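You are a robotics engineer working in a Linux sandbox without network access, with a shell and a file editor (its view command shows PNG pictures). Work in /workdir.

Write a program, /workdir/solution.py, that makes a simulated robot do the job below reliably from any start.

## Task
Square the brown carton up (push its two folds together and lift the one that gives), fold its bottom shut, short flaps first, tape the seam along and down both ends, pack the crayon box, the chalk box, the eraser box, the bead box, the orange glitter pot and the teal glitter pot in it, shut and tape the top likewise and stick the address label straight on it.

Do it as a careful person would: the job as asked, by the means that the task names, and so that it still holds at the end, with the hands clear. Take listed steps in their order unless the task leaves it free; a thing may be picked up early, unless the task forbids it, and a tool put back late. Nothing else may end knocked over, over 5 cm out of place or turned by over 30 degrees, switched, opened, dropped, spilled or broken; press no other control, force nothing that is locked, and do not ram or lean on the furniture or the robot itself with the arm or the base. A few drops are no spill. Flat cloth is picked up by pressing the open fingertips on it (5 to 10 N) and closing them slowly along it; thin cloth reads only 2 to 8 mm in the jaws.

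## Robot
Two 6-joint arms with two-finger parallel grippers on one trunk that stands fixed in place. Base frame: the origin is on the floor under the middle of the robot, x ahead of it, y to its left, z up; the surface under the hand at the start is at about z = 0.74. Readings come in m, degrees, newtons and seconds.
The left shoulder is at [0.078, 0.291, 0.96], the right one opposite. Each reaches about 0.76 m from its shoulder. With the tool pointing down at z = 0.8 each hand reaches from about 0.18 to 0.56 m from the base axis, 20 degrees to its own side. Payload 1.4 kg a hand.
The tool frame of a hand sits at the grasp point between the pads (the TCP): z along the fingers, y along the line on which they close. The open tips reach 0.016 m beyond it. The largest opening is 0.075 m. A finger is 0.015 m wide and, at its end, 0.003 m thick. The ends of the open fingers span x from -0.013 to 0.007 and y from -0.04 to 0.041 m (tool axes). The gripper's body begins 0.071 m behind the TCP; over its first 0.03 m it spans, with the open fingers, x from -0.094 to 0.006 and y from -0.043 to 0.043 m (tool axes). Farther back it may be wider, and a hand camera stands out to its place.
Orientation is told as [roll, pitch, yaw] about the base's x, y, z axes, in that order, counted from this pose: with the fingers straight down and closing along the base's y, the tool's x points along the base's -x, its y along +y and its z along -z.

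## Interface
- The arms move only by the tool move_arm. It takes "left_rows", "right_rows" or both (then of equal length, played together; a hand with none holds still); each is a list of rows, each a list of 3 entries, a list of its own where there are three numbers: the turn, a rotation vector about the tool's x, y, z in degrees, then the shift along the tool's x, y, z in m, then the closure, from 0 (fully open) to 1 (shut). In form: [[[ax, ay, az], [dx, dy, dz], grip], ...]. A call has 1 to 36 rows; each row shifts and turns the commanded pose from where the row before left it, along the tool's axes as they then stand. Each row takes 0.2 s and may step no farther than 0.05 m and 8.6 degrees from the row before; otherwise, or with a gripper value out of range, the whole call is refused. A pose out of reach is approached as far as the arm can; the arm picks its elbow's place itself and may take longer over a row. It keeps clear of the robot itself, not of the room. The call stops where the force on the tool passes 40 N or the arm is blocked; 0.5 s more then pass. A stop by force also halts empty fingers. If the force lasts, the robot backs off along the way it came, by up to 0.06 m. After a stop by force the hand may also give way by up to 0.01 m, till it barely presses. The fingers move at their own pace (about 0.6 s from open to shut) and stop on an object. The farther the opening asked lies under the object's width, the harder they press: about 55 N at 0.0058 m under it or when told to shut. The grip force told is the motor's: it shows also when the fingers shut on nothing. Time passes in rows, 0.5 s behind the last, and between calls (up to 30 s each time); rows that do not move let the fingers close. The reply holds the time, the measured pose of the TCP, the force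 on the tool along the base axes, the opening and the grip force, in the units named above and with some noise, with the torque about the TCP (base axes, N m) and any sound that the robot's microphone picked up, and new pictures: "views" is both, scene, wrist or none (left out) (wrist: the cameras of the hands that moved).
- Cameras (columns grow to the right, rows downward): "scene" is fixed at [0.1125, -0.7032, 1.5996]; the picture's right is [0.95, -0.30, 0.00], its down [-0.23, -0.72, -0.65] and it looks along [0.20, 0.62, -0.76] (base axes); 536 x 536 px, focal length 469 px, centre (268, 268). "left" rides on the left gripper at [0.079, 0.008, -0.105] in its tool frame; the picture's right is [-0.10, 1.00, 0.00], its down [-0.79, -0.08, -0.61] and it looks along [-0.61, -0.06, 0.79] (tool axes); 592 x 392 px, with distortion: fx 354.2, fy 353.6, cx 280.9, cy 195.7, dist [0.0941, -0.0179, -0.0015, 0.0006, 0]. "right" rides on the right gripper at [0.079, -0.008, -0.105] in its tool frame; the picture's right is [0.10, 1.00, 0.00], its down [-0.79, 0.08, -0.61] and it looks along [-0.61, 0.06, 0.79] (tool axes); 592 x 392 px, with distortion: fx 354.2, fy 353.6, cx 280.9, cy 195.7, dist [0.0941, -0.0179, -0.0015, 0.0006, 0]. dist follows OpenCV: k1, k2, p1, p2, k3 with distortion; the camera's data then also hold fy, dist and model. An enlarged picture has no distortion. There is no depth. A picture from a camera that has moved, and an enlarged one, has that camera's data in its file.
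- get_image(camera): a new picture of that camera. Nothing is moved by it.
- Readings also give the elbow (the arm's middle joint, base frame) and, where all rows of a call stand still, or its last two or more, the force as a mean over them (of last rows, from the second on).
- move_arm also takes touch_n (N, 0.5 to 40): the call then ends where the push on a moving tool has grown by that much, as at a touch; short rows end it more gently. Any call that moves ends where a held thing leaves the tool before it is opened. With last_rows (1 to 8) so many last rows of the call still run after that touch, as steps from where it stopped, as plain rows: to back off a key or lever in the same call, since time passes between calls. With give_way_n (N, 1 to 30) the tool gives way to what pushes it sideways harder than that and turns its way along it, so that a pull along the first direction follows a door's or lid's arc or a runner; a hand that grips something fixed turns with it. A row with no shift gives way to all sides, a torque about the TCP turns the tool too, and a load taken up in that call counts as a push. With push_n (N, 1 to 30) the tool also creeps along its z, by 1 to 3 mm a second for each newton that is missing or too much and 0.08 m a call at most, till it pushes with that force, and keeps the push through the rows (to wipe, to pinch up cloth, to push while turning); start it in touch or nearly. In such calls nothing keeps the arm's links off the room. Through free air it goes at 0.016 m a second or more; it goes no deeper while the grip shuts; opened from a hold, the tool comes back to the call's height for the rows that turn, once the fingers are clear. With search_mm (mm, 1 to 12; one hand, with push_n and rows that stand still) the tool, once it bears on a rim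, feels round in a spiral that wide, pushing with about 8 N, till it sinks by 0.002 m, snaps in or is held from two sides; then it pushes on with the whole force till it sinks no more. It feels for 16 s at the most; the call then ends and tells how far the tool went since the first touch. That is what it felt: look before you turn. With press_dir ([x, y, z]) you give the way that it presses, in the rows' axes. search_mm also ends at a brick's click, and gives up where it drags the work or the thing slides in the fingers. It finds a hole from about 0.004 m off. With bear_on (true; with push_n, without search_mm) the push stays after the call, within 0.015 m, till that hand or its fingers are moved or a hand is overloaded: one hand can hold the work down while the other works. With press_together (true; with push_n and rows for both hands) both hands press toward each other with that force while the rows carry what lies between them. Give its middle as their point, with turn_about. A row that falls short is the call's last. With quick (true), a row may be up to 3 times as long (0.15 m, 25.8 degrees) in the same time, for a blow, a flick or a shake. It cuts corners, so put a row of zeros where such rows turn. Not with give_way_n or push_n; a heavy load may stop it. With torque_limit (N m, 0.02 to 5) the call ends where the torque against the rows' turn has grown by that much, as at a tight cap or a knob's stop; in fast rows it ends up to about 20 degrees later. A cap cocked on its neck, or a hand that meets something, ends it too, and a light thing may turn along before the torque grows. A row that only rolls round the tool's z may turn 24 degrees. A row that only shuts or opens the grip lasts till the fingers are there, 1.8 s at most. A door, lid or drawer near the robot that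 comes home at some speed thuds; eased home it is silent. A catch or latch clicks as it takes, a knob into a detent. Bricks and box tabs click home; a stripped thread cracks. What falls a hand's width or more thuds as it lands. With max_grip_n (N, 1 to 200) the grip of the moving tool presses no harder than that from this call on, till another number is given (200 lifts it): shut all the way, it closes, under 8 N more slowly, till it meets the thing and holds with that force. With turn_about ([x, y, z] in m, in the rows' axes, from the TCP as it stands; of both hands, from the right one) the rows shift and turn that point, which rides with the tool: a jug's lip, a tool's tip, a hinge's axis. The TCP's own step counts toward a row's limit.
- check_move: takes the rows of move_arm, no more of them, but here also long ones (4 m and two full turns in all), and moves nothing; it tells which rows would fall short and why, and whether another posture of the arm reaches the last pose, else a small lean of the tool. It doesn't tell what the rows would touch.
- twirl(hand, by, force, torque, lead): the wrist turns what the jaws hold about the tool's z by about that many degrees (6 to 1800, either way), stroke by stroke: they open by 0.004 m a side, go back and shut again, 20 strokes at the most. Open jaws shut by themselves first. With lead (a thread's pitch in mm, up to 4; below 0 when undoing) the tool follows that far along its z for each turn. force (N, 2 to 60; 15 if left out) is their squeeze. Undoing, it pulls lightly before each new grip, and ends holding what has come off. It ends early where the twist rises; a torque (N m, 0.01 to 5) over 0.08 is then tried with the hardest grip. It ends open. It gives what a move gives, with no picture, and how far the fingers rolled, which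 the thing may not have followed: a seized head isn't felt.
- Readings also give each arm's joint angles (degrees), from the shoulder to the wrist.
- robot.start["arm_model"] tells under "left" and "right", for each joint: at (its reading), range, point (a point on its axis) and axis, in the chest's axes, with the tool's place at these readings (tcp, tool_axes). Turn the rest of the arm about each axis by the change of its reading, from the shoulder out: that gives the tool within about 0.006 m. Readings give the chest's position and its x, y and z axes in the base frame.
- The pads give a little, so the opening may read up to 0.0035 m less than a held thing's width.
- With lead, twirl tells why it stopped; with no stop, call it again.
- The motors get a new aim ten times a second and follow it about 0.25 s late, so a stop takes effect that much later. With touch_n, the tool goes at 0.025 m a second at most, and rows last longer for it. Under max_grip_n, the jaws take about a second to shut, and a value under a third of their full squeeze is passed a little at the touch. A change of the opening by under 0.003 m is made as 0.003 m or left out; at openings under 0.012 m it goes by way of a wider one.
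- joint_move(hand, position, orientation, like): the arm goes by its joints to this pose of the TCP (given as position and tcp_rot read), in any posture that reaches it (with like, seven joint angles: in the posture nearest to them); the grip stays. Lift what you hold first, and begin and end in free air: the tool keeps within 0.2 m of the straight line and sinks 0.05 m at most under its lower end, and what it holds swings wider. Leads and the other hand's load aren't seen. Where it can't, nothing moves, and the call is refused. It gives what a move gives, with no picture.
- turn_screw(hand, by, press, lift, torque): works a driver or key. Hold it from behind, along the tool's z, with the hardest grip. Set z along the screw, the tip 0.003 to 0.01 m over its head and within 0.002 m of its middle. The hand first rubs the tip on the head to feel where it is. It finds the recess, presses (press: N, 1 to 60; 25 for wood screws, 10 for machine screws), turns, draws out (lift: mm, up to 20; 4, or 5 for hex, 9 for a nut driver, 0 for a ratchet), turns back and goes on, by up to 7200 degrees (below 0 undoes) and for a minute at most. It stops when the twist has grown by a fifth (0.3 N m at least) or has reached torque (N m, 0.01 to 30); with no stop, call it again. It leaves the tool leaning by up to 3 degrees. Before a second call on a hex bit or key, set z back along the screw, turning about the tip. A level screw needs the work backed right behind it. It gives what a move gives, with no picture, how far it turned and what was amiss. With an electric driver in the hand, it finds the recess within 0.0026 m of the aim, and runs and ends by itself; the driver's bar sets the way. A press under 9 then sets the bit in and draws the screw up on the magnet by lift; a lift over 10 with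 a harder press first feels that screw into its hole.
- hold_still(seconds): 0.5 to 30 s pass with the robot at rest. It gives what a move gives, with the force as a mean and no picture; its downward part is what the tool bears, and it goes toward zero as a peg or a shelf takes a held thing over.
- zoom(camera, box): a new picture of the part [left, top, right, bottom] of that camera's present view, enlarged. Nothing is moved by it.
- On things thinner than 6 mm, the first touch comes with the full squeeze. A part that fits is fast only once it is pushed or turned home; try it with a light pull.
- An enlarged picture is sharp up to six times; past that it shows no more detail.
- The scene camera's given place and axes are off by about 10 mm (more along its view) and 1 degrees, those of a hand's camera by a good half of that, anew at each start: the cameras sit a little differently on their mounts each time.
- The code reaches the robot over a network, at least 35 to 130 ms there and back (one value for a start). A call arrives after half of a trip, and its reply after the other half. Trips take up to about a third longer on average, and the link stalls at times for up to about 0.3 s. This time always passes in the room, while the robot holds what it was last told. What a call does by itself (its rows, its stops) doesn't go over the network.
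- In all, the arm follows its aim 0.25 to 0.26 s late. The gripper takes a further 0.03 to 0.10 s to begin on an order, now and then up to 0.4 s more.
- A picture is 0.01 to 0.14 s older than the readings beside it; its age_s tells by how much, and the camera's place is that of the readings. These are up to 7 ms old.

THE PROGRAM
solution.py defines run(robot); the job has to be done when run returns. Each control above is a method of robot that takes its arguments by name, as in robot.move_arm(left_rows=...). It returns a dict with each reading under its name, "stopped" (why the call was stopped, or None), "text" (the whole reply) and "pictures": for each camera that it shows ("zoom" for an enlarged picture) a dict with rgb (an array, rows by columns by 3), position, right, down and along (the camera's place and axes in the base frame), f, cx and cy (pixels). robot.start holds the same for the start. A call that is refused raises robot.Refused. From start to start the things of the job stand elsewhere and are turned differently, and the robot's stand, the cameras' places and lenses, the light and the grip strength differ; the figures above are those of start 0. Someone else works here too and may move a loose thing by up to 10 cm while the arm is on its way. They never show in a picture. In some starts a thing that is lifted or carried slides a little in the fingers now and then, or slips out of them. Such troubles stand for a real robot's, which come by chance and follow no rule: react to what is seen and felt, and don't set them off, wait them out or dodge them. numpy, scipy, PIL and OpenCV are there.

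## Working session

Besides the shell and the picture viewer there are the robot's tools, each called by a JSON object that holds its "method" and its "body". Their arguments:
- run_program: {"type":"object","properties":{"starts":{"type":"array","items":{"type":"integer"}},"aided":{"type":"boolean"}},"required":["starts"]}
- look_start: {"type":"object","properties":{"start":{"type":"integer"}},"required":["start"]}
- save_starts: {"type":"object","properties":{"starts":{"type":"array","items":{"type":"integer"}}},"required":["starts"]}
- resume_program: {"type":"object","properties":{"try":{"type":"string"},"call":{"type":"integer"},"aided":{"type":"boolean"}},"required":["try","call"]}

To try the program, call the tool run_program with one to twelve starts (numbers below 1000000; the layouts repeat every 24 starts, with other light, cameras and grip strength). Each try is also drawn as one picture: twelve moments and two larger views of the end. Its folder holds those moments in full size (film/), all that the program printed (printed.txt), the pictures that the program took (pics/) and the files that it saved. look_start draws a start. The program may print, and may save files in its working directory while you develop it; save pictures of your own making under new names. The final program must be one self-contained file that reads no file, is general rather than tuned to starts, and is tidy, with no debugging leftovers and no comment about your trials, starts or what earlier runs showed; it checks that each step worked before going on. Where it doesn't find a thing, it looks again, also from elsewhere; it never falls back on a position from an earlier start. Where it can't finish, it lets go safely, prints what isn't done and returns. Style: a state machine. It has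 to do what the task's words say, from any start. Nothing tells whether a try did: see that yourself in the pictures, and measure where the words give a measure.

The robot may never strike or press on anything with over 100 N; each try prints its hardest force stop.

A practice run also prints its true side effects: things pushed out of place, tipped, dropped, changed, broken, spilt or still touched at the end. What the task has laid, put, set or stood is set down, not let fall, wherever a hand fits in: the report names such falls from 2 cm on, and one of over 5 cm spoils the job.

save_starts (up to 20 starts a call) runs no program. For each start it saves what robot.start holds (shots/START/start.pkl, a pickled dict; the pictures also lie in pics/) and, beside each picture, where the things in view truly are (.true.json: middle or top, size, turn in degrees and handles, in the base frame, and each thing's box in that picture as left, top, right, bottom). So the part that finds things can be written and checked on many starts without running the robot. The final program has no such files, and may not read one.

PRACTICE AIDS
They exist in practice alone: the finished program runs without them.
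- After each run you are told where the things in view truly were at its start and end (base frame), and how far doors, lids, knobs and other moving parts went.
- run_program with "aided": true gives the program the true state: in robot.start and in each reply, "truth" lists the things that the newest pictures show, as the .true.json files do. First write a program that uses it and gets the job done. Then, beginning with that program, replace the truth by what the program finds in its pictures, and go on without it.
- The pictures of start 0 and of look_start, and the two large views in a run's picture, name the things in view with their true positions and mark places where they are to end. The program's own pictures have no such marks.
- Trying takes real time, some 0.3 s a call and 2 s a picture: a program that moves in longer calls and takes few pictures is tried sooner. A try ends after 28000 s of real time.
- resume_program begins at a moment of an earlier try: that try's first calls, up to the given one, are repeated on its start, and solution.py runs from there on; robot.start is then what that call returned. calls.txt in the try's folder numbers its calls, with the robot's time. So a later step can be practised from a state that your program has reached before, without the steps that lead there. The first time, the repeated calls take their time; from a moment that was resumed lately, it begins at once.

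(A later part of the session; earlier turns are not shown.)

```bash
cd /workdir && cat src/g1_square.py && cat dev/y1.py dev/b.sh
```

```text
# ---------------------------------------------------------------- sliding, squaring and standing up

FLAT = block(BASE, (-.18, -.1215, 0), (.18, .1215, .013))
FLAT_PRESSES = [(vec(*a, .012), vec(*b, .012)) for a, b in (
    ((-.15, 0), (.15, 0)), ((-.08, 0), (.15, 0)), ((-.15, .09), (.15, -.09)), ((-.15, -.09), (.15, .09)), ((-.15, .09), (.15, .09)),
    ((-.15, -.09), (.15, -.09)), ((-.08, .09), (.08, -.09)), ((-.08, -.09), (.08, .09)), ((.07, -.09), (.07, .09)))]
SAG = .01 * Z
CARTON_CLAMPS = [(vec(-END, 0, -.015), vec(END, 0, -.015))] + [
    (vec(x, WALL, -.015), vec(x, -WALL, -.015)) for x in (-.05, -.02, 0, .02, .05)]


def couples(sense):
    """Pairs of points on opposite walls at which pushes turn the carton on the spot."""
    points = [(-sense * .08, WALL), (-sense * .06, WALL), (-END, -sense * .052)]
    return [(vec(x, y, -.015), vec(-x, -y, -.015)) for x, y in points]


def into_wall(point):
    return -np.sign(point[0]) * X if abs(point[0]) >= END else -np.sign(point[1]) * Y


def touching(point, R, push):
    """The tool pose whose shut fingertips just meet a surface at a point."""
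    return tip_at(point - (np.abs(push @ R[:, :2]) @ vec(.0075, .003)) * push, R)


def sliding_way(start, goal, shape, card):
    """Frames from one place to another, bent away from the card. `shape` is the thing's block in its frame."""
    way = [start]
    steps = int(max(norm(goal.p - start.p) / .02, abs(wrap(goal.yaw - start.yaw)) / 8)) + 1
    for step in range(steps):
        way.append(start.toward(goal, (step + 1) / steps))
        while gap(moved(shape, way[-1]), [card]) < .012:
            way[-1] = way[-1].shifted(-.003 * X)
    return way


def slide(body, way, shape, pairs):
    """Slide a thing through frames with a fingertip of each hand, at the best of these pairs of points, as far as the
    arms allow. The flat carton is pressed from above. The opened one is pressed from two sides, and best behind its
    middle, or else its front edge digs in. Returns the frame that it has come to."""
    table = TABLE_TOP if shape is FLAT else moved(TABLE_TOP, BASE.shifted(SAG))
    touched = [[table, moved(shape, frame)] for frame in way]
    around = [Block(box.pose, box.half + .006) for box in body.surroundings]
    course = unit(way[-1].p - way[0].p) * (shape is not FLAT)
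    plans = []
    for pair in pairs + [pair[::-1] for pair in pairs]:
        spots = np.array([frame @ np.array(pair) for frame in way])
        apart = (spots[:, 0] - spots[:, 1])[:, 1] > -.03
        lever = spots[0].mean(0) - way[0].p
        if apart[:2].all():
            rooms = [body.rooms(hand, spots[:, k], around, touched) for k, hand in enumerate(HANDS)]
            least = np.minimum.accumulate(np.where(apart, np.min([room.max(1) for room in rooms], 0), -9))
            count = int((least > 6).sum())
            liking = (.01 * least[count - 1] + .3 * min(spots[:max(count, 1), :, 0].min(), .34)
                      - 5 * max(lever @ course, -.02) - 4 * abs(np.cross(lever, course)[2]))
            plans.append((count + liking, count, pair, spots, rooms))
    for _, count, pair, spots, rooms in sorted(plans, key=lambda plan: -plan[0]):
        if count < 2:
            break
        pushes = np.array([[-Z if shape is FLAT else frame.R @ into_wall(point) for point in pair] for frame in way[:count]])
        attitudes = [smoothest(rooms[k][:count], -25 * pushes[:, k] @ ATTITUDES[:, :, 2].T) for k in range(2)]
        poses = [[tip_at(spot, R) if shape is FLAT else touching(spot, R, push)
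                  for spot, R, push in zip(spots[:, k], attitudes[k], pushes[:, k])] for k in range(2)]
        gaps = [body.clearance("left", body.left.angles(left)[None], [], body.right.angles(right), 0)[0]
                for left, right in zip(*poses)]
        count = int((np.minimum.accumulate(gaps) > .003).sum())
        if count < 2:
            continue
        log("  slide", count, "of", len(way), ints(1000 * way[0].local(spots[0]).ravel()), ints(1000 * np.array(gaps)))
        first, last = ([poses[k][n].shifted(-.016 * pushes[n, k]) for k in range(2)] for n in (0, count - 1))
        for hand, pose in zip(HANDS, first):
            body.approach(hand, pose.shifted(.015 * Z), 1, 0)
        body.move(*([first[k], poses[k][0]] for k in range(2)), speed=.04)
        if shape is FLAT:
            body.drag(poses[0][:count], poses[1][:count], 4)
        elif norm(np.cross(pair[1] - pair[0], into_wall(pair[0]))) > .01:
            body.shove(poses[0][:count], poses[1][:count], pushes[:count])
        else:
            body.clamp(poses[0][:count], poses[1][:count], 9)
        body.move(*([(pose, FREE), pose.shifted(.02 * Z)] for pose in last), speed=.06)
        return way[count - 1]
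    raise Trouble("the carton cannot be slid")


class Squaring:
    """The left fingertip backs the fold that stays; the right one pushes the other fold, lifts it and leads
    it over the top, well beyond square, because the board springs back.

    The layers part only if both folds are pushed just between them. So each hand slides in on the table,
    leaning so far, and with its jaws so wide, that the leading edge of a fingertip is at that height."""

    OPENING = ((28, 7), (36, 6), (46, 5), (60, 4), (75, 3), (90, 3), (105, 3), (115, 3), (126, 3))
    PITCHES = (-20, -10, 0, 10, 20, 30)

    def __init__(self, body, flat):
        self.body, self.flat, self.pitch, self.room = body, flat, {}, 99.0
        for hand, keys in (("left", lambda: [self.above("left"), *map(self.backing, (15, 75, 105, 126)), *self.retreat("left")]),
                           ("right", lambda: [self.above("right"), self.finger("right", .2, .003, 30),
                                              *map(self.leading, (25, 60, 90, 126)), *self.retreat("right")])):
            ways = []
            for self.pitch[hand] in self.PITCHES:
                ways.append(keys())
            rooms = body.easiest(hand, ways, [body.things["card"], body.things["feeder"]], width=0)
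            best = np.argmin(crowding(rooms[:, None], 14) + np.abs(self.PITCHES))
            self.pitch[hand], self.room = self.PITCHES[best], min(self.room, rooms[best])

    def finger(self, hand, x, z, lean):
        R, pitch = rot(Z, 90) @ rot(X, lean) @ DOWN, self.pitch[hand]
        return self.flat @ tip_at(vec(x, 0, z) - .007 * abs(sin(pitch)) * R[:, 2], R @ rot(Y, pitch))

    def above(self, hand, height=.05):
        return self.finger(hand, -.197, height, -35) if hand == "left" else self.finger(hand, .198, height, 30)

    @staticmethod
    def fold(corner):
        """Where the fold that stays is: once its wall is steep it is pushed along, to keep the other in reach."""
        return np.interp(corner, (70, 115), (-.18, -.125))

    def backing(self, corner):
        """The left hand leans so far that the wall has room to hang over it."""
        x, z, lean = (np.interp(corner, (15, 60, 90, 105, 126), column) for column in (
            (.004, .004, .004, .007, .011), (.003, .003, .012, .012, .01), (35, 40, 44, 49, 60)))
        return self.finger("left", self.fold(corner) - x, z, -lean)

    def leading(self, corner):
        return self.finger("right", self.fold(corner) + LONG + SHORT * cos(corner) + .002 * sin(corner),
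                           .002 + SHORT * sin(corner), np.interp(corner, (30, 60, 90, 135), (18, 25, 40, 35)))

    def retreat(self, hand):
        if hand == "left":
            return [self.finger("left", self.fold(126) - x, z, lean) for x, z, lean in ((.03, .03, -52), (.06, .08, -38))]
        return [self.leading(126).shifted(self.flat.R @ vec(x, 0, z)) for x, z in ((.01, .03), (.06, .075), (.16, .09))]

    def lying(self, corner, fold=-.125):
        middle = vec(fold + LONG / 2 + SHORT / 2 * cos(corner), 0, SKIN + SHORT / 2 * sin(corner))
        return Carton(self.flat @ Pose(middle, rot(X, 90)), corner, OPEN, OPEN)

    def reach(self, width):
        self.body.travel("left", self.above("left"), 1)
        self.body.travel("right", self.above("right"), closure(width))

    def pop(self, force):
        """Push the folds together and lift one; tell whether it gave, and else lay it down again."""
        body, along = self.body, self.flat.R[:, 0]
        left, right = (lambda *key, hand=hand: self.finger(hand, *key) for hand in HANDS)
        body.move(self.above("left", .015), self.above("right", .017))
        body.settle("left", "right")
        body.move([(self.above("left", .001), -2 * Z), left(-.184, .001, -35), *[force * along - Z] * 2],
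                  [(self.above("right", .0035), -2 * Z), (right(.188, .004, 30), -along - Z), *[-force * along - Z] * 2], speed=.03)
        flat_span = norm(body.left.tip - body.right.tip); arms("pressed %.1f" % (1000 * flat_span))
        for x, z, lean in ((.186, .03, 20), (.184, .041, 18), (.181, .052, 18), (.178, .063, 18)):
            body.move(right=(right(x, z, lean), -force * along), speed=.035); arms("lifted %.1f" % (1000 * norm(body.left.tip - body.right.tip)))
            if norm(body.left.tip - body.right.tip) < flat_span - .003:
                return True
        body.move([3 * along, (self.above("left", .015), FREE)],
                  [(right(.188, .008, 30), -3 * along), (self.above("right", .017), FREE)], speed=.05)
        return False

    def fetch(self, tube):
        """Take a tube that lies half open between the fingertips, and bring it here."""
        body, here, ways = self.body, self.lying(tube.corner, self.fold(tube.corner)).pose, []
        frames = [tube.pose.toward(here, part) for part in np.linspace(0, 1, 5)]
        for hand, hold in zip(HANDS, (self.backing(tube.corner), self.leading(tube.corner).shifted(-.01 * Z))):
            way = [(frame @ here.inverse() @ hold, 3.5 * SIDE[hand] * frame.R[:, 0]) for frame in frames]
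            before = way[0][0].shifted(-.02 * unit(way[0][1]))
            body.approach(hand, before.shifted(.015 * Z), 1, 0)
            ways.append([before, *way])
        body.move(*ways, speed=.04, spin=20); dbg("fetched")

    def open(self, beyond=0):
        body, along = self.body, self.flat.R[:, 0]
        steps = [(corner, force) for corner, force in self.OPENING if corner > min(beyond, 120)]
        body.move([(self.backing(corner), force * along) for corner, force in steps],
                  [(self.leading(corner), 1, -force * along - 3 * Z * (corner > 70)) for corner, force in steps],
                  speed=.07); dbg("at 126")
        body.move(FREE, [(pose, FREE) for pose in self.retreat("right")], speed=.1)
        body.move(left=self.retreat("left"), speed=.1)


def toppled(tube):
    """The open tube when it has fallen on one of its long walls."""
    half = SHORT / 2 * sin(tube.corner) + SKIN
    height = tube.pose.p[2] - TABLE
    return [Carton(tube.pose @ Pose(vec(0, side * (half + height), half - height), rot(X, 90)), corner, OPEN, OPEN)
            for side, corner in ((1, 180 - tube.corner), (-1, tube.corner))]


class StandingUp:
    """A hand pinches the open flap that lies on top, lifts the carton by it and stands it on its other end.

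    The hand has to come from above. So its lower finger first tips the carton up until the flap is in line with
    the jaws (parts -1 to 0 of the way); only then do they shut."""

    PARTS = (.1, .2, .3, .4, .5, .6, .7, .8, .9, 1)

    def __init__(self, body, hand, side, lying, upright):
        self.body, self.hand, self.arm = body, hand, body.arms[hand]
        self.start, self.end = lying.hinge(side), upright.hinge(side)
        self.turn = wrap(heading(self.end.R[:, 1]) - heading(self.start.R[:, 1]))
        self.corners = self.start.local(corners_of(lying.hull))
        self.pivot = vec(self.corners[:, 0].max(), 0, self.corners[:, 2].min())
        options = [(slope, lean, flip, skew, along) for slope in (15, 25, 35, 45) for lean in (-10, 0, 8, 15) for flip in (1, -1)
                   for skew in range(-60, 61, 15) for along in self.start.local(lying.pose.p)[1] + vec(-.02, .02)]
        rooms = np.minimum(
            body.easiest(hand, [[self.before(option), self.pose(-1, option)] for option in options], lying.flaps_up(side), width=WIDEST),
            body.easiest(hand, [[*(self.pose(part, option) for part in (0, .35, .6, .9, 1)), self.after(option)] for option in options],
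                         body.surroundings, width=.02))
        best = np.argmin(crowding(rooms[:, None], 12) + [1.5 * slope + .1 * (lean - 3) ** 2 + .3 * abs(skew) for slope, lean, _, skew, _ in options])
        self.option, self.room = options[best], rooms[best]

    @staticmethod
    def depth(option):
        """How far the fingertips go over the flap's edge, which must stay clear of the palm."""
        return min(.054 * cos(option[3]), .048)

    def opening(self, part, option):
        return 0 if part > 0 else min(self.depth(option) * np.tan(np.radians(8 - part * (option[0] - 8))) + .02 - .015 * part, WIDEST)

    def pose(self, part, option):
        slope, lean, flip, skew, along = option
        tipped = slope - 8
        pitch = np.interp(part, [-1, 0, .7, 1], [0, tipped, 85, 90])
        R = rot(Z, self.turn * np.interp(part, [.25, .9], [0, 1])) @ self.start.R @ rot(Y, -pitch)
        p = self.start @ (self.pivot - rot(Y, -min(pitch, tipped)) @ self.pivot)
        p += np.interp(part, [.1, .9], [0, 1]) * (self.end.p - p)
        p[2] = TABLE - (self.corners @ R[2]).min() + np.interp(part, [0, .1, .7, .9, 1], [0, .025, .033, .017, 0])
        bend = np.interp(part, [0, .1, 1], [0, 8, lean])
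        edge = Pose(p, R @ rot(Y, -bend)) @ Pose(FLAP * Z, rot(Y, -np.interp(part, [-1, 0, .1], [slope, 8, 0])))
        above = max(self.opening(part, option) / 2 - SKIN, 0)
        return edge @ tip_at(vec(-above, along, -self.depth(option)), axes(sin(skew) * Y - cos(skew) * Z, y=flip * X))

    def before(self, option):
        return self.pose(-1, option).shifted(.055 * self.start.R[:, 2] + (.0005 * option[0] - .02) * Z)

    def after(self, option):
        return self.pose(1, option).shifted(.055 * Z)

    def move(self, way, **more):
        self.body.move(**{self.hand: way}, **more)

    def stand(self):
        log("  stand", self.option, round(self.room))
        way = [(self.pose(part, self.option), closure(self.opening(part, self.option))) for part in (-1, -.75, -.5, -.25, 0)]
        self.body.approach(self.hand, self.before(self.option), way[0][1], 0)
        self.move([way[0][0].shifted(-.003 * Z), *way, 1, 1, 1], speed=.06); dbg("pinched")
        if not .001 < self.arm.width < .008:
            self.move([way[0][1]] * 3 + [(pose, way[0][1]) for pose, _ in way[::-1]] + [self.before(self.option)], speed=.05)
            raise Trouble("the flap is not between the jaws")
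        self.move([self.pose(part, self.option) for part in self.PARTS], speed=.1, spin=30); dbg("stood")
        self.body.settle(self.hand, tries=1)
        self.move([closure(.04)] * 3)
        self.move(self.after(self.option), speed=.08)
SNAPS = True
def experiment(job, body):
    drive(job, (), 12)
#!/bin/bash
# usage: dev/b.sh experiment.py [RUNDIR/CALL ...] ; builds solution.py with the dev harness and these checkpoints (chosen by the clock)
cd /workdir; cat src/*.py > tmp/lib.py; cat src/*.py dev/devlib.py "$1" > solution.py; shift
echo "RESUME = {}" >> solution.py
for c in "$@"; do d=runs/${c%/*}; n=${c#*/}; f=$(ls -t $d/ck_$(printf %04d $n)_* | tail -1); t=$(awk -v n=$n '$1==n{print $2}' $d/calls.txt)
echo "RESUME[$t] = '$(base64 -w0 $f)'" >> solution.py; echo "resume: $f at $t"; done
python3 -m py_compile solution.py
```

```bash
cd /workdir && cat src/d_body.py
```

```text
# ---------------------------------------------------------------- moving and looking

STAND = block(BASE, (-.16, -.44, .5), (.16, .44, .935))
MAST = block(BASE, (-.16, -.05, .8), (-.03, .05, 1.7))
CLUTTER = block(BASE, (.15, -1, .5), (1.2, 1, .80))
PARKING = {"left": (55, 75, 95, 115), "right": (-77, -95, -115)}
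TABLE_TOP = block(BASE, (.15, -1, .5), (1.2, 1, TABLE))
HAND_ROOM, STAND_ROOM, FREE_AIR = .025, .016, .022
FREE = np.zeros(3)
SIGHT = unit(vec(0, -.15, 1))
ATTITUDES = np.array([pointing(toward, tilt, roll) for toward in range(-120, 121, 20) for tilt in (12, 24, 36, 48, 60, 72)
                      for roll in range(-180, 180, 30)])


def crowding(rooms, enough=18):
    """The cost of the poses on a way (last axis) that have less than enough room."""
    return (np.maximum(enough - rooms, 0) ** 2).sum(-1)


def smoothest(rooms, costs=0.0):
    """One attitude for each row of rooms, with room in each and little turning between them."""
    turns = np.degrees(np.arccos(np.clip((np.einsum("aij,bij->ab", ATTITUDES, ATTITUDES) - 1) / 2, -1, 1)))
    total, choices = 30 * ATTITUDES[:, 2, 2], []
    for cost in crowding(rooms[:, :, None]) + costs:
        steps = total + .04 * turns ** 2
        choices.append(steps.argmin(1))
        total = steps.min(1) + cost
    chosen = [total.argmin()]
    for choice in choices[:0:-1]:
        chosen.insert(0, choice[chosen[0]])
    log("  attitudes", ints([r[c] for r, c in zip(rooms, chosen)]), ints(100 * ATTITUDES[chosen[0], :, 2]), ints(100 * ATTITUDES[chosen[-1], :, 2]))
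    return ATTITUDES[chosen]


class Body:
    """Both arms and the cameras, worked in true coordinates."""

    def __init__(self, robot):
        self.robot = robot
        self.arms = {hand: Arm(hand, robot.start) for hand in HANDS}
        self.left, self.right = self.arms["left"], self.arms["right"]
        self.scene = Camera(robot.start["pictures"]["scene"])
        self.scene_error = BASE
        self.table = TABLE_MIDDLE
        self.gains = {name: colour_gains(Camera(picture), self.table) for name, picture in robot.start["pictures"].items()}
        self.things, self.heard = {}, ""
        self.random = np.random.default_rng(1)
        self.parks = {hand: self.parking(hand) for hand in HANDS}

    def parking(self, hand):
        """The pose beside the robot in which an arm hides least of the work from the scene camera."""
        arm = self.arms[hand]
        points = np.vstack([grid(*area).reshape(-1, 3) for area in (
            ((.25, -.45), (.75, .55), .04, TABLE), ((.28, -.2), (.64, .22), .03, TABLE), ((.36, -.17), (.58, .07), .03, .93))])
        poses = {toward: Pose(arm.foot + vec(.31 * cos(toward), .31 * sin(toward), .031), rot(Z, toward - 15 * SIDE[hand]) @ DOWN)
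                 for toward in PARKING[hand]}
        return poses[min(poses, key=lambda toward: self.hidden(hand, arm.angles(poses[toward]), points) + .0004 * abs(toward))]

    def hidden(self, hand, q, points):
        """The part of these points that an arm hides from the scene camera."""
        eye = self.scene.pose.p
        middles, radii = self.arms[hand].balls(q[None])
        return (np.linalg.norm(np.cross(unit(points - eye)[:, None], middles[0] - eye), axis=-1) < radii).any(1).mean()

    def read(self, reply):
        for arm in self.arms.values():
            arm.read(reply)
        self.heard += "".join(re.findall("heard:.*", reply["text"]))
        return reply

    def other(self, hand):
        return self.right if hand == "left" else self.left

    def play(self, paths, **options):
        """Run rows of (motor angles, grip, force) for one or both hands.

        Each joint is told a little more than wanted, to make up for its friction."""
        count = max(len(path) for path in paths.values())
        commands = {hand: [] for hand in paths}
        for hand, path in paths.items():
            arm = self.arms[hand]
            aim, lead = arm.aim, arm.lead
            for q, grip, force in list(path) + [path[-1]] * (count - len(path)):
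                pushed = np.clip(lead + 4 * (q - aim), np.minimum(lead, -FRICTION), np.maximum(lead, FRICTION))
                aim, lead, bias = q, pushed, arm.bias_for(q, force)
                p, R, _, _ = chain(hand, np.clip(aim + lead + bias, LIMITS[:, 0] + .5, LIMITS[:, 1] - .5))
                commands[hand].append((Pose(p[0], R[0]), grip, aim, lead, bias, force))
        steps, origins = {hand: [] for hand in paths}, []
        for k in range(count):
            spans = {hand: (commands[hand][k - 1][0] if k else self.arms[hand].sent, commands[hand][k][0])
                     for hand in paths}
            parts = int(max(max(norm(b.p - a.p) / .0495, norm(rotvec(a.R.T @ b.R)) / 8.5)
                            for a, b in spans.values())) + 1
            origins += [k] * parts
            for hand, (a, b) in spans.items():
                steps[hand] += [(a.toward(b, (n + 1) / parts),) + commands[hand][k][1:] for n in range(parts)]
        for first in range(0, len(origins), 36):
            stopped = self.send({hand: rows[first:first + 36] for hand, rows in steps.items()}, options)
            if stopped:
                harmless = re.search(r"row (\d+).*(the held thing left|short by 0\.0[01])", stopped)
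                if not harmless or any(self.arms[hand].held and self.arms[hand].width < .01 for hand in paths):
                    raise Trouble(stopped[:100])
                done = origins[min(first + int(harmless[1]), len(origins)) - 1] + ("short" in harmless[2])
                if done < count:
                    self.play({hand: path[min(done, len(path) - 1):] for hand, path in paths.items()}, **options)
                return

    def send(self, steps, options):
        """One call of the robot; gives the reason if it ended early."""
        arguments = dict(options)
        for hand, rows in steps.items():
            arm = self.arms[hand]
            arguments[hand + "_rows"] = []
            for pose, arm.grip, arm.aim, arm.lead, arm.bias, arm.force in rows:
                step = arm.sent.inverse() @ pose
                arguments[hand + "_rows"].append([rotvec(step.R).tolist(), step.p.tolist(), float(arm.grip)])
                arm.sent = pose
        reply = self.read(self.robot.move_arm(**arguments))
        stopped = reply["stopped"] or next((line for line in reply["text"].splitlines() if "out of reach" in line), None)
        if stopped:
            self.left.astray = self.right.astray = True
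            for hand in steps:
                arm = self.arms[hand]
                arm.sent, arm.aim, arm.force = read_pose(reply, hand), arm.q, np.zeros(3)
                arm.lead = arm.bias = np.zeros(6)
        return stopped

    def move(self, left=None, right=None, speed=.15, spin=35, **options):
        """Take the hands through poses in straight lines, in step with each other.

        An entry is a pose, a grip, a force to press with, or a tuple of these."""
        ways = {hand: way if isinstance(way, list) else [way]
                for hand, way in (("left", left), ("right", right)) if way is not None}
        paths = {hand: [] for hand in ways}
        now = {hand: [self.arms[hand].aimed, self.arms[hand].grip, self.arms[hand].force] for hand in ways}
        for k in range(max(len(way) for way in ways.values())):
            goals = {hand: list(now[hand]) for hand in ways}
            for hand, way in ways.items():
                entry = way[min(k, len(way) - 1)]
                for part in entry if type(entry) is tuple else [entry]:
                    goals[hand][0 if isinstance(part, Pose) else 1 + np.ndim(part)] = part
            rows = int(max(max(norm(goals[hand][0].p - now[hand][0].p) / speed,
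                               norm(rotvec(now[hand][0].R.T @ goals[hand][0].R)) / spin,
                               norm(goals[hand][2] - now[hand][2]) / 12)
                           for hand in ways) * 5 - 1e-3) + 1
            for hand, (goal, grip, force) in goals.items():
                start, _, before = now[hand]
                paths[hand] += [(start.toward(goal, part), grip, before + part * (force - before))
                                for part in np.arange(1, rows + 1) / rows]
            now = goals
        self.play({hand: list(self.arms[hand].in_joints(path)) for hand, path in paths.items()}, **options)

    def settle(self, *hands, within=.0015, tries=3):
        """In free air, work off what friction and load have left of the way."""
        for _ in range(tries):
            paths = {}
            for arm in (self.arms[hand] for hand in hands):
                pose, aimed = arm.pose, arm.aimed
                if norm(pose.p - aimed.p) + .002 * norm(rotvec(pose.R.T @ aimed.R)) > within + .001:
                    short = arm.aim - arm.q + WIND_UP * arm.strain
                    way = np.sign(short)
                    enough = np.maximum(way * arm.lead + np.abs(short), np.minimum(
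                        .85 * FRICTION, way * arm.strain + 1.7 * FRICTION))
                    arm.lead = np.where(np.abs(short) > .12, way * np.minimum(enough, 4 + arm.weight), arm.lead)
                    paths[arm.hand] = [(arm.aim, arm.grip, arm.force)] * 2
            if not paths:
                return
            self.play(paths)

    def bear(self, hand, way, along=vec(1, 1, 1)):
        """Go through (pose, force) steps against something that yields, pressing harder where the hand lags along these axes."""
        more = np.zeros(3)
        for pose, force in way:
            self.move(**{hand: (pose, force + more)}, speed=.06)
            more = more + .7 * along * self.arms[hand].wanting; arms("bear", [hand])
            more *= min(1, 5 / (norm(more) + 1e-9))

    def drag(self, lefts, rights, force):
        """Press a thing on the table with both hands and lead it through poses, pulling harder where they lag."""
        pulls = np.zeros((2, 3))
        for k in [*range(len(lefts)), *[-1] * 5]:
            self.move(*zip((lefts[k], rights[k]), pulls - force * Z), speed=.05, spin=20); arms("drag")
            if k < 0 and max(norm(arm.lag[:2]) for arm in self.arms.values()) < .005:
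                return
            pulls = (pulls + .5 * vec(self.left.wanting, self.right.wanting) * vec(1, 1, 0)).clip(-3, 3)

    def clamp(self, lefts, rights, force):
        """Lead a thing between the two hands' fingertips through poses, as long as it stays between them.

        They press along the line between them as it is at each step, or else the soft arms would skew."""
        span = norm(lefts[0] @ TIP - rights[0] @ TIP)
        for left, right in zip([lefts[0], *lefts], [rights[0], *rights]):
            axis = unit(self.left.tip - self.right.tip)
            self.move((left, -force * axis), (right, force * axis), speed=.05, spin=20); arms("clamp")
            if norm(self.left.tip - self.right.tip) < span - .022:
                return

    def shove(self, lefts, rights, pushes):
        """Push a thing through poses with a fingertip of each hand, ever harder while they lag."""
        forces = np.full((2, 1), 1.5)
        for k in [*range(1, len(lefts)), *[-1] * 12]:
            self.move(*zip((lefts[k], rights[k]), forces * pushes[k]), speed=.05, spin=20); arms("shove %s" % forces.ravel().round(1))
            lags = -dot(vec(self.left.lag, self.right.lag), pushes[k])
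            if k < 0 and lags.sum() < .002:
                return
            forces = (forces + 130 * lags[:, None]).clip(0, 8)

    def shut(self, hand, force=200):
        """Close the jaws with at most this force, and wait until they are at rest."""
        for _ in range(4):
            before = self.arms[hand].width
            self.move(**{hand: [1] * 3}, max_grip_n=force)
            if before - self.arms[hand].width < .001:
                return

    def wait(self, seconds):
        self.read(self.robot.hold_still(seconds=seconds))

    def clearance(self, hand, q, obstacles, partner=None, width=None, touched=(), force=FREE):
        """For each row of motor angles, the least distance of the arm and its load from things.

        Only the fingertips may meet what is `touched`; `partner` is the other arm's motor angles."""
        arm, other = self.arms[hand], self.other(hand)
        middles, radii = arm.balls(q, width)
        gaps = [(distance_to(box, middles) - radii).min(1) for box in obstacles]
        gaps += [np.delete(distance_to(box, middles) - radii, TIP_BALLS, 1).min(1) + .004 for box in touched]
        slim = np.minimum(radii, .022)
        slim[HAND_BALLS] += STAND_ROOM
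        gaps += [(distance_to(box, middles[:, 4:]) - slim[4:]).min(1) for box in (STAND, MAST)]
        own = np.linalg.norm(middles[:, LINKS:, None] - middles[:, None, :3], axis=-1)
        gaps.append((own - radii[LINKS:, None] - radii[:3]).min((1, 2)) - .04)
        if partner is not None:
            mine, my_radii = arm.claim(q, middles, radii, force)
            theirs, their_radii = other.claim(partner, *other.balls(partner), other.force)
            apart = np.linalg.norm(mine[:, :, None] - theirs[0], axis=-1)
            gaps.append((apart - my_radii[:, None] - their_radii).min((1, 2)) - HAND_ROOM)
        return np.min(gaps, 0)

    def ease(self, hand, poses, obstacles=(), **more):
        """For a stack of poses: the room at each, in degrees or millimetres, whichever is less."""
        q = self.arms[hand].angles(poses)
        room = room_in_joints(q)
        hopeful = room > -5
        if hopeful.any():
            room[hopeful] = np.minimum(room[hopeful], 1000 * self.clearance(hand, q[hopeful], obstacles, **more) + 5)
        return room

    def easiest(self, hand, ways, obstacles=(), **more):
        """For ways of equally many poses: the least room on each."""
        poses = stack([pose for way in ways for pose in way])
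        return self.ease(hand, poses, obstacles, **more).reshape(len(ways), -1).min(1)

    def rooms(self, hand, points, obstacles, touched):
        """The room for shut fingertips at each point (rows) in each attitude; `touched` has a list for each point."""
        return np.array([self.ease(hand, tip_at(point, ATTITUDES), obstacles, width=0, touched=there)
                         for point, there in zip(points, touched)])

    def attitude(self, hand, points, obstacles, touched, partners, tilt=90, force=FREE):
        """The tool axes with the most room for shut fingertips at these points, wherever the other arm is.

        They lean by more than `tilt` only if there is hardly any room otherwise."""
        rooms = self.rooms(hand, points, obstacles, touched)
        chosen = np.argsort(-np.min(rooms, 0))[:250]
        rooms = [room[chosen] for room in rooms] + [
            self.ease(hand, tip_at(point, ATTITUDES[chosen]), width=0, partner=q, force=force)
            for q in partners for point in points[1:]]
        rise = ATTITUDES[chosen, 2, 2]
        beyond = room_in_joints(self.arms[hand].angles(tip_at(points[0], ATTITUDES[chosen]))) < -2
        best = np.argmin(crowding(np.transpose(rooms)) + 30 * rise + 900 * (rise > -cos(tilt)) + 1e6 * beyond)
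        log("  attitude", hand, ints(np.array(rooms)[:, best]), ints(100 * ATTITUDES[chosen[best], :, 2]))
        return ATTITUDES[chosen[best]]

    def hulls(self, but=None):
        return [getattr(thing, "hull", thing) for name, thing in self.things.items() if name != but]

    @property
    def outlines(self):
        """What a hand in free air keeps away from."""
        return [CLUTTER, *self.hulls()]

    @property
    def surroundings(self):
        """All things but the carton."""
        return self.hulls(but="carton")

    @property
    def solids(self):
        """The same in detail, for a hand that is in among it."""
        return [TABLE_TOP, *(part for thing in self.things.values() for part in getattr(thing, "panels", [thing]))]

    def way_out(self, hand, q, width=None):
        """Motor angles of a short straight way from these angles into free air."""
        arm, more = self.arms[hand], dict(partner=self.other(hand).q, width=width)
        if self.clearance(hand, q[None], self.outlines, **more)[0] > FREE_AIR:
            return q[None]
        pose, count = arm.pose_at(q), 1500
        mix, scatter, length = self.random.uniform((0, 0, .015), (1, 1, .2), (count, 3)).T[:, :, None]
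        shift = length * unit(mix * Z - (1 - mix) * pose.R[:, 2] + .5 * scatter * self.random.normal(size=(count, 3)))
        turn = 2.5 * length * scatter * self.random.normal(size=(count, 3))

        def angles(chosen, parts):
            R = Rotation.from_rotvec((turn[chosen, None] * parts[:, None] ** 2).reshape(-1, 3)).as_matrix()
            tips = pose @ TIP + (shift[chosen, None] * parts[:, None]).reshape(-1, 3)
            return arm.angles(tip_at(tips, R @ pose.R))

        least_room = min(3.0, room_in_joints(q))
        ends = angles(np.arange(count), np.ones(1))
        lack = np.maximum(FREE_AIR - self.clearance(hand, ends, self.outlines, **more),
                          .01 * (least_room - room_in_joints(ends))).clip(0)
        cost = length[:, 0] + .1 * np.linalg.norm(turn, axis=1) + 20 * lack
        chosen, parts = np.argsort(cost)[:160], np.linspace(0, 1, 11)
        ways = angles(chosen, parts)
        gaps = self.clearance(hand, ways, self.solids, **more).reshape(len(chosen), -1)
        wanted = np.minimum(.015, gaps[:, :1] + .25 * length[chosen] * parts)
        lack = np.maximum(wanted - gaps, .01 * (least_room - room_in_joints(ways).reshape(gaps.shape))).max(1)
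        best = np.argmin(cost[chosen] + 20 * lack)
        if lack[best] > .004 or cost[chosen[best]] > .25: log("way_out", hand, "lack %.3f cost %.2f start %.3f" % (lack[best], cost[chosen[best]], gaps[0, 0]))
        return ways.reshape(len(chosen), -1, 6)[best]

    def route(self, hand, start, goal, width=None):
        """Motor angles of a way through free air: straight, or by one or two stops."""
        more = dict(obstacles=self.outlines, partner=self.other(hand).q, width=width)
        ends = np.array([start, goal])
        at_ends = self.clearance(hand, ends, **more) - .003
        room = min(3.0, *room_in_joints(ends))

        def shortfall(stops):
            q = np.vstack([np.linspace(a, b, int(np.abs(b - a).max() / 2.5) + 2) for a, b in zip(stops, stops[1:])])
            wanted = np.minimum(.03, (at_ends + .0007 * np.abs(q[:, None] - ends).max(-1)).min(1))
            return max((wanted - self.clearance(hand, q, **more)).max(), .01 * (room - room_in_joints(q).min()))

        ways = [[start, goal]]
        for k in range(400):
            spread = vec(20, 22, 22, 25, 18, 10) * (.2 + k / 200)
            parts = [self.random.uniform(.15, .85)] if k % 2 else [.15, .85]
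            lifted = spread * (self.random.normal(size=6) - vec(0, .7, .2, .3, 0, 0))
            ways.append([start] + [start + part * (goal - start) + lifted
                                   + .4 * spread * self.random.normal(size=6) for part in parts] + [goal])
        ways.sort(key=lambda stops: sum(norm((b - a) * vec(2, 2, 2, 1, 1, .5)) for a, b in zip(stops, stops[1:])))
        best, least = None, np.inf
        for k in range(1200):
            stops = ways[k] if k < len(ways) else [start, *(
                stop + 5 * self.random.normal(size=6) for stop in (best if len(best) > 2 else ways[1])[1:-1]), goal]
            lack = shortfall(stops)
            if lack < least:
                best, least = stops, lack
            if least <= .00001 * k:
                return best
        raise Trouble(f"no free way for the {hand} arm")

    def leave(self, hand):
        """Draw the hand out from among things."""
        self.follow(hand, [(self.way_out(hand, self.arms[hand].aim), .45, self.arms[hand].grip)])

    def regain(self, hand):
        """Rows are steps from the commanded pose, which is only roughly known after a stop. So name it outright."""
        arm = self.arms[hand]
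        self.leave(hand)
        turn = Rotation.from_matrix(arm.sent.R @ DOWN).as_euler("xyz", degrees=True)
        with suppress(self.robot.Refused):
            reply = self.robot.joint_move(hand=hand, position=arm.sent.p.tolist(), orientation=turn.tolist(), like=arm.joints)
            arm.astray = bool(self.read(reply)["stopped"])

    def travel(self, hand, pose, grip=None, pace=1.0):
        """Go to a pose through free air, round whatever is in the way."""
        arm = self.arms[hand]
        if arm.astray:
            self.regain(hand)
        goal = arm.angles(pose)
        if room_in_joints(goal) < -3:
            raise Trouble(f"the {hand} arm cannot reach")
        width = None if grip is None else WIDEST * (1 - grip)
        out, into = self.way_out(hand, arm.aim), self.way_out(hand, goal, width)[::-1]
        across = self.route(hand, out[-1], into[0], None if grip is None else max(width, arm.width))
        grip = arm.grip if grip is None else grip
        self.follow(hand, [(out, .45, arm.grip), (np.array(across), pace, grip), (into, .45, grip)])

    def follow(self, hand, legs):
        """Run legs of (stops, pace, grip), straight in the motors' angles from stop to stop."""
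        path = []
        for stops, pace, grip in legs:
            if len(stops) < 2:
                continue
            q = np.vstack([np.linspace(a, b, 12, endpoint=False) for a, b in zip(stops, stops[1:])] + [stops[-1]])
            p, R, _, _ = chain(hand, q)
            turns = Rotation.from_matrix(R[:-1].transpose(0, 2, 1) @ R[1:]).magnitude()
            rows = np.max([np.linalg.norm(np.diff(p, axis=0), axis=1) / .042, np.degrees(turns) / 7.5,
                           np.abs(np.diff(q, axis=0)).max(1) / 11], 0) / pace
            rows = np.r_[0, np.cumsum(rows)]
            times = np.r_[np.linspace(0, rows[-1], int(rows[-1]) + 2)[1:], rows[-1]]
            path += [(vec(*(np.interp(t, rows, joint) for joint in q.T)), grip, FREE) for t in times]
        if path:
            self.play({hand: path})

    def approach(self, hand, pose, grip=None, back=.05):
        """Travel to where a straight run along the fingers leads to the pose."""
        self.travel(hand, drawn_back(pose, back), grip)
        self.settle(hand)

    def park(self, *hands):
        for hand in hands:
            if norm(self.arms[hand].aimed.p - self.parks[hand].p) > .03:
                self.travel(hand, self.parks[hand])

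    def eye(self, hand):
        """The true pose of a hand's camera in the tool's axes."""
        arm = self.arms[hand]
        return Pose(arm.mount.p + arm.errors[16:19], from_rotvec(arm.errors[19:22]) @ arm.mount.R)

    def picture(self, name, box=None):
        """A picture, or an enlarged part of one, in the table's usual colours and with the camera's true pose."""
        if box is None:
            camera = Camera(self.robot.get_image(camera=name)["pictures"][name])
        else:
            camera = Camera(self.robot.zoom(camera=name, box=[int(side) for side in box])["pictures"]["zoom"])
        camera.pose = self.scene_error @ camera.pose if name == "scene" else self.arms[name].pose @ self.eye(name)
        self.gains[name] = colour_gains(camera, self.table, self.gains[name])
        if self.gains[name] is not None:
            camera.rgb = camera.rgb * self.gains[name].astype(np.float32)
        for arm in self.arms.values():
            middles, radii = arm.balls(arm.q[None])
            camera.hide(middles[0], radii)
        return camera

    def look(self, around, size=.25):
        """The scene camera's picture, enlarged round a point."""
        seen = self.scene.placed(self.scene_error @ self.scene.pose)
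        rows, columns = seen.clear.shape
        half = min(seen.f[0] * size / norm(around - seen.pose.p), rows / 2 - 1)
        u, v = np.clip(seen.project(around), half, vec(columns, rows) - half - 1)
        return self.picture("scene", (u - half, v - half, u + half, v + half))

    def overview(self):
        """The scene camera's whole picture at twice its size, pieced together from four."""
        v, u = (side // 2 for side in self.scene.clear.shape)
        pieces = [[self.picture("scene", (left, top, left + u, top + v)) for left in (0, u)] for top in (0, v)]
        camera = pieces[0][0]
        camera.rgb, camera.clear = (np.vstack([np.hstack([getattr(piece, part) for piece in row]) for row in pieces])
                                    for part in ("rgb", "clear"))
        return camera

    def viewpoint(self, hand, target, distance, R):
        """The tool pose with these axes whose camera has the target over the fingertips."""
        return Pose(target - R @ (self.eye(hand) @ (distance * SIGHT)), R)

    def lookout(self, hand, target, distance, side=Z, keen=300):
        """The tool pose from which a hand's camera sees a target, from as near and as much from one side as the arm easily gets."""
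        arm, views = self.arms[hand], []
        for farther in (0, .25, .5, .8):
            poses = self.viewpoint(hand, target, distance * (1 + farther), ATTITUDES)
            rooms = self.ease(hand, poses, self.outlines, partner=self.other(hand).q)
            costs = (crowding(rooms[:, None], 28) + keen * ATTITUDES @ self.eye(hand).R @ SIGHT @ unit(side)
                     + .15 * np.abs(arm.angles(poses) - arm.aim).sum(1) + 500 * farther)
            views.append((costs.min(), Pose(poses.p[costs.argmin()], poses.R[costs.argmin()])))
        return min(views, key=lambda view: view[0])[1]

    def view(self, hand, target, distance=.28, side=Z, keen=300):
        self.travel(hand, self.lookout(hand, target, distance, side, keen), 0)
        self.wait(.5)
        return self.picture(hand)

    @property
    def idle(self):
        """The hands that neither hold nor press anything."""
        return [hand for hand, arm in self.arms.items() if arm.held is None and not arm.pinching and not arm.force.any()]

    def unblock(self, points):
        """Park the idle hands that hide some of these points from the scene camera."""
        for hand in self.idle:
            if self.hidden(hand, self.arms[hand].q, points) > .08:
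                self.park(hand)
```

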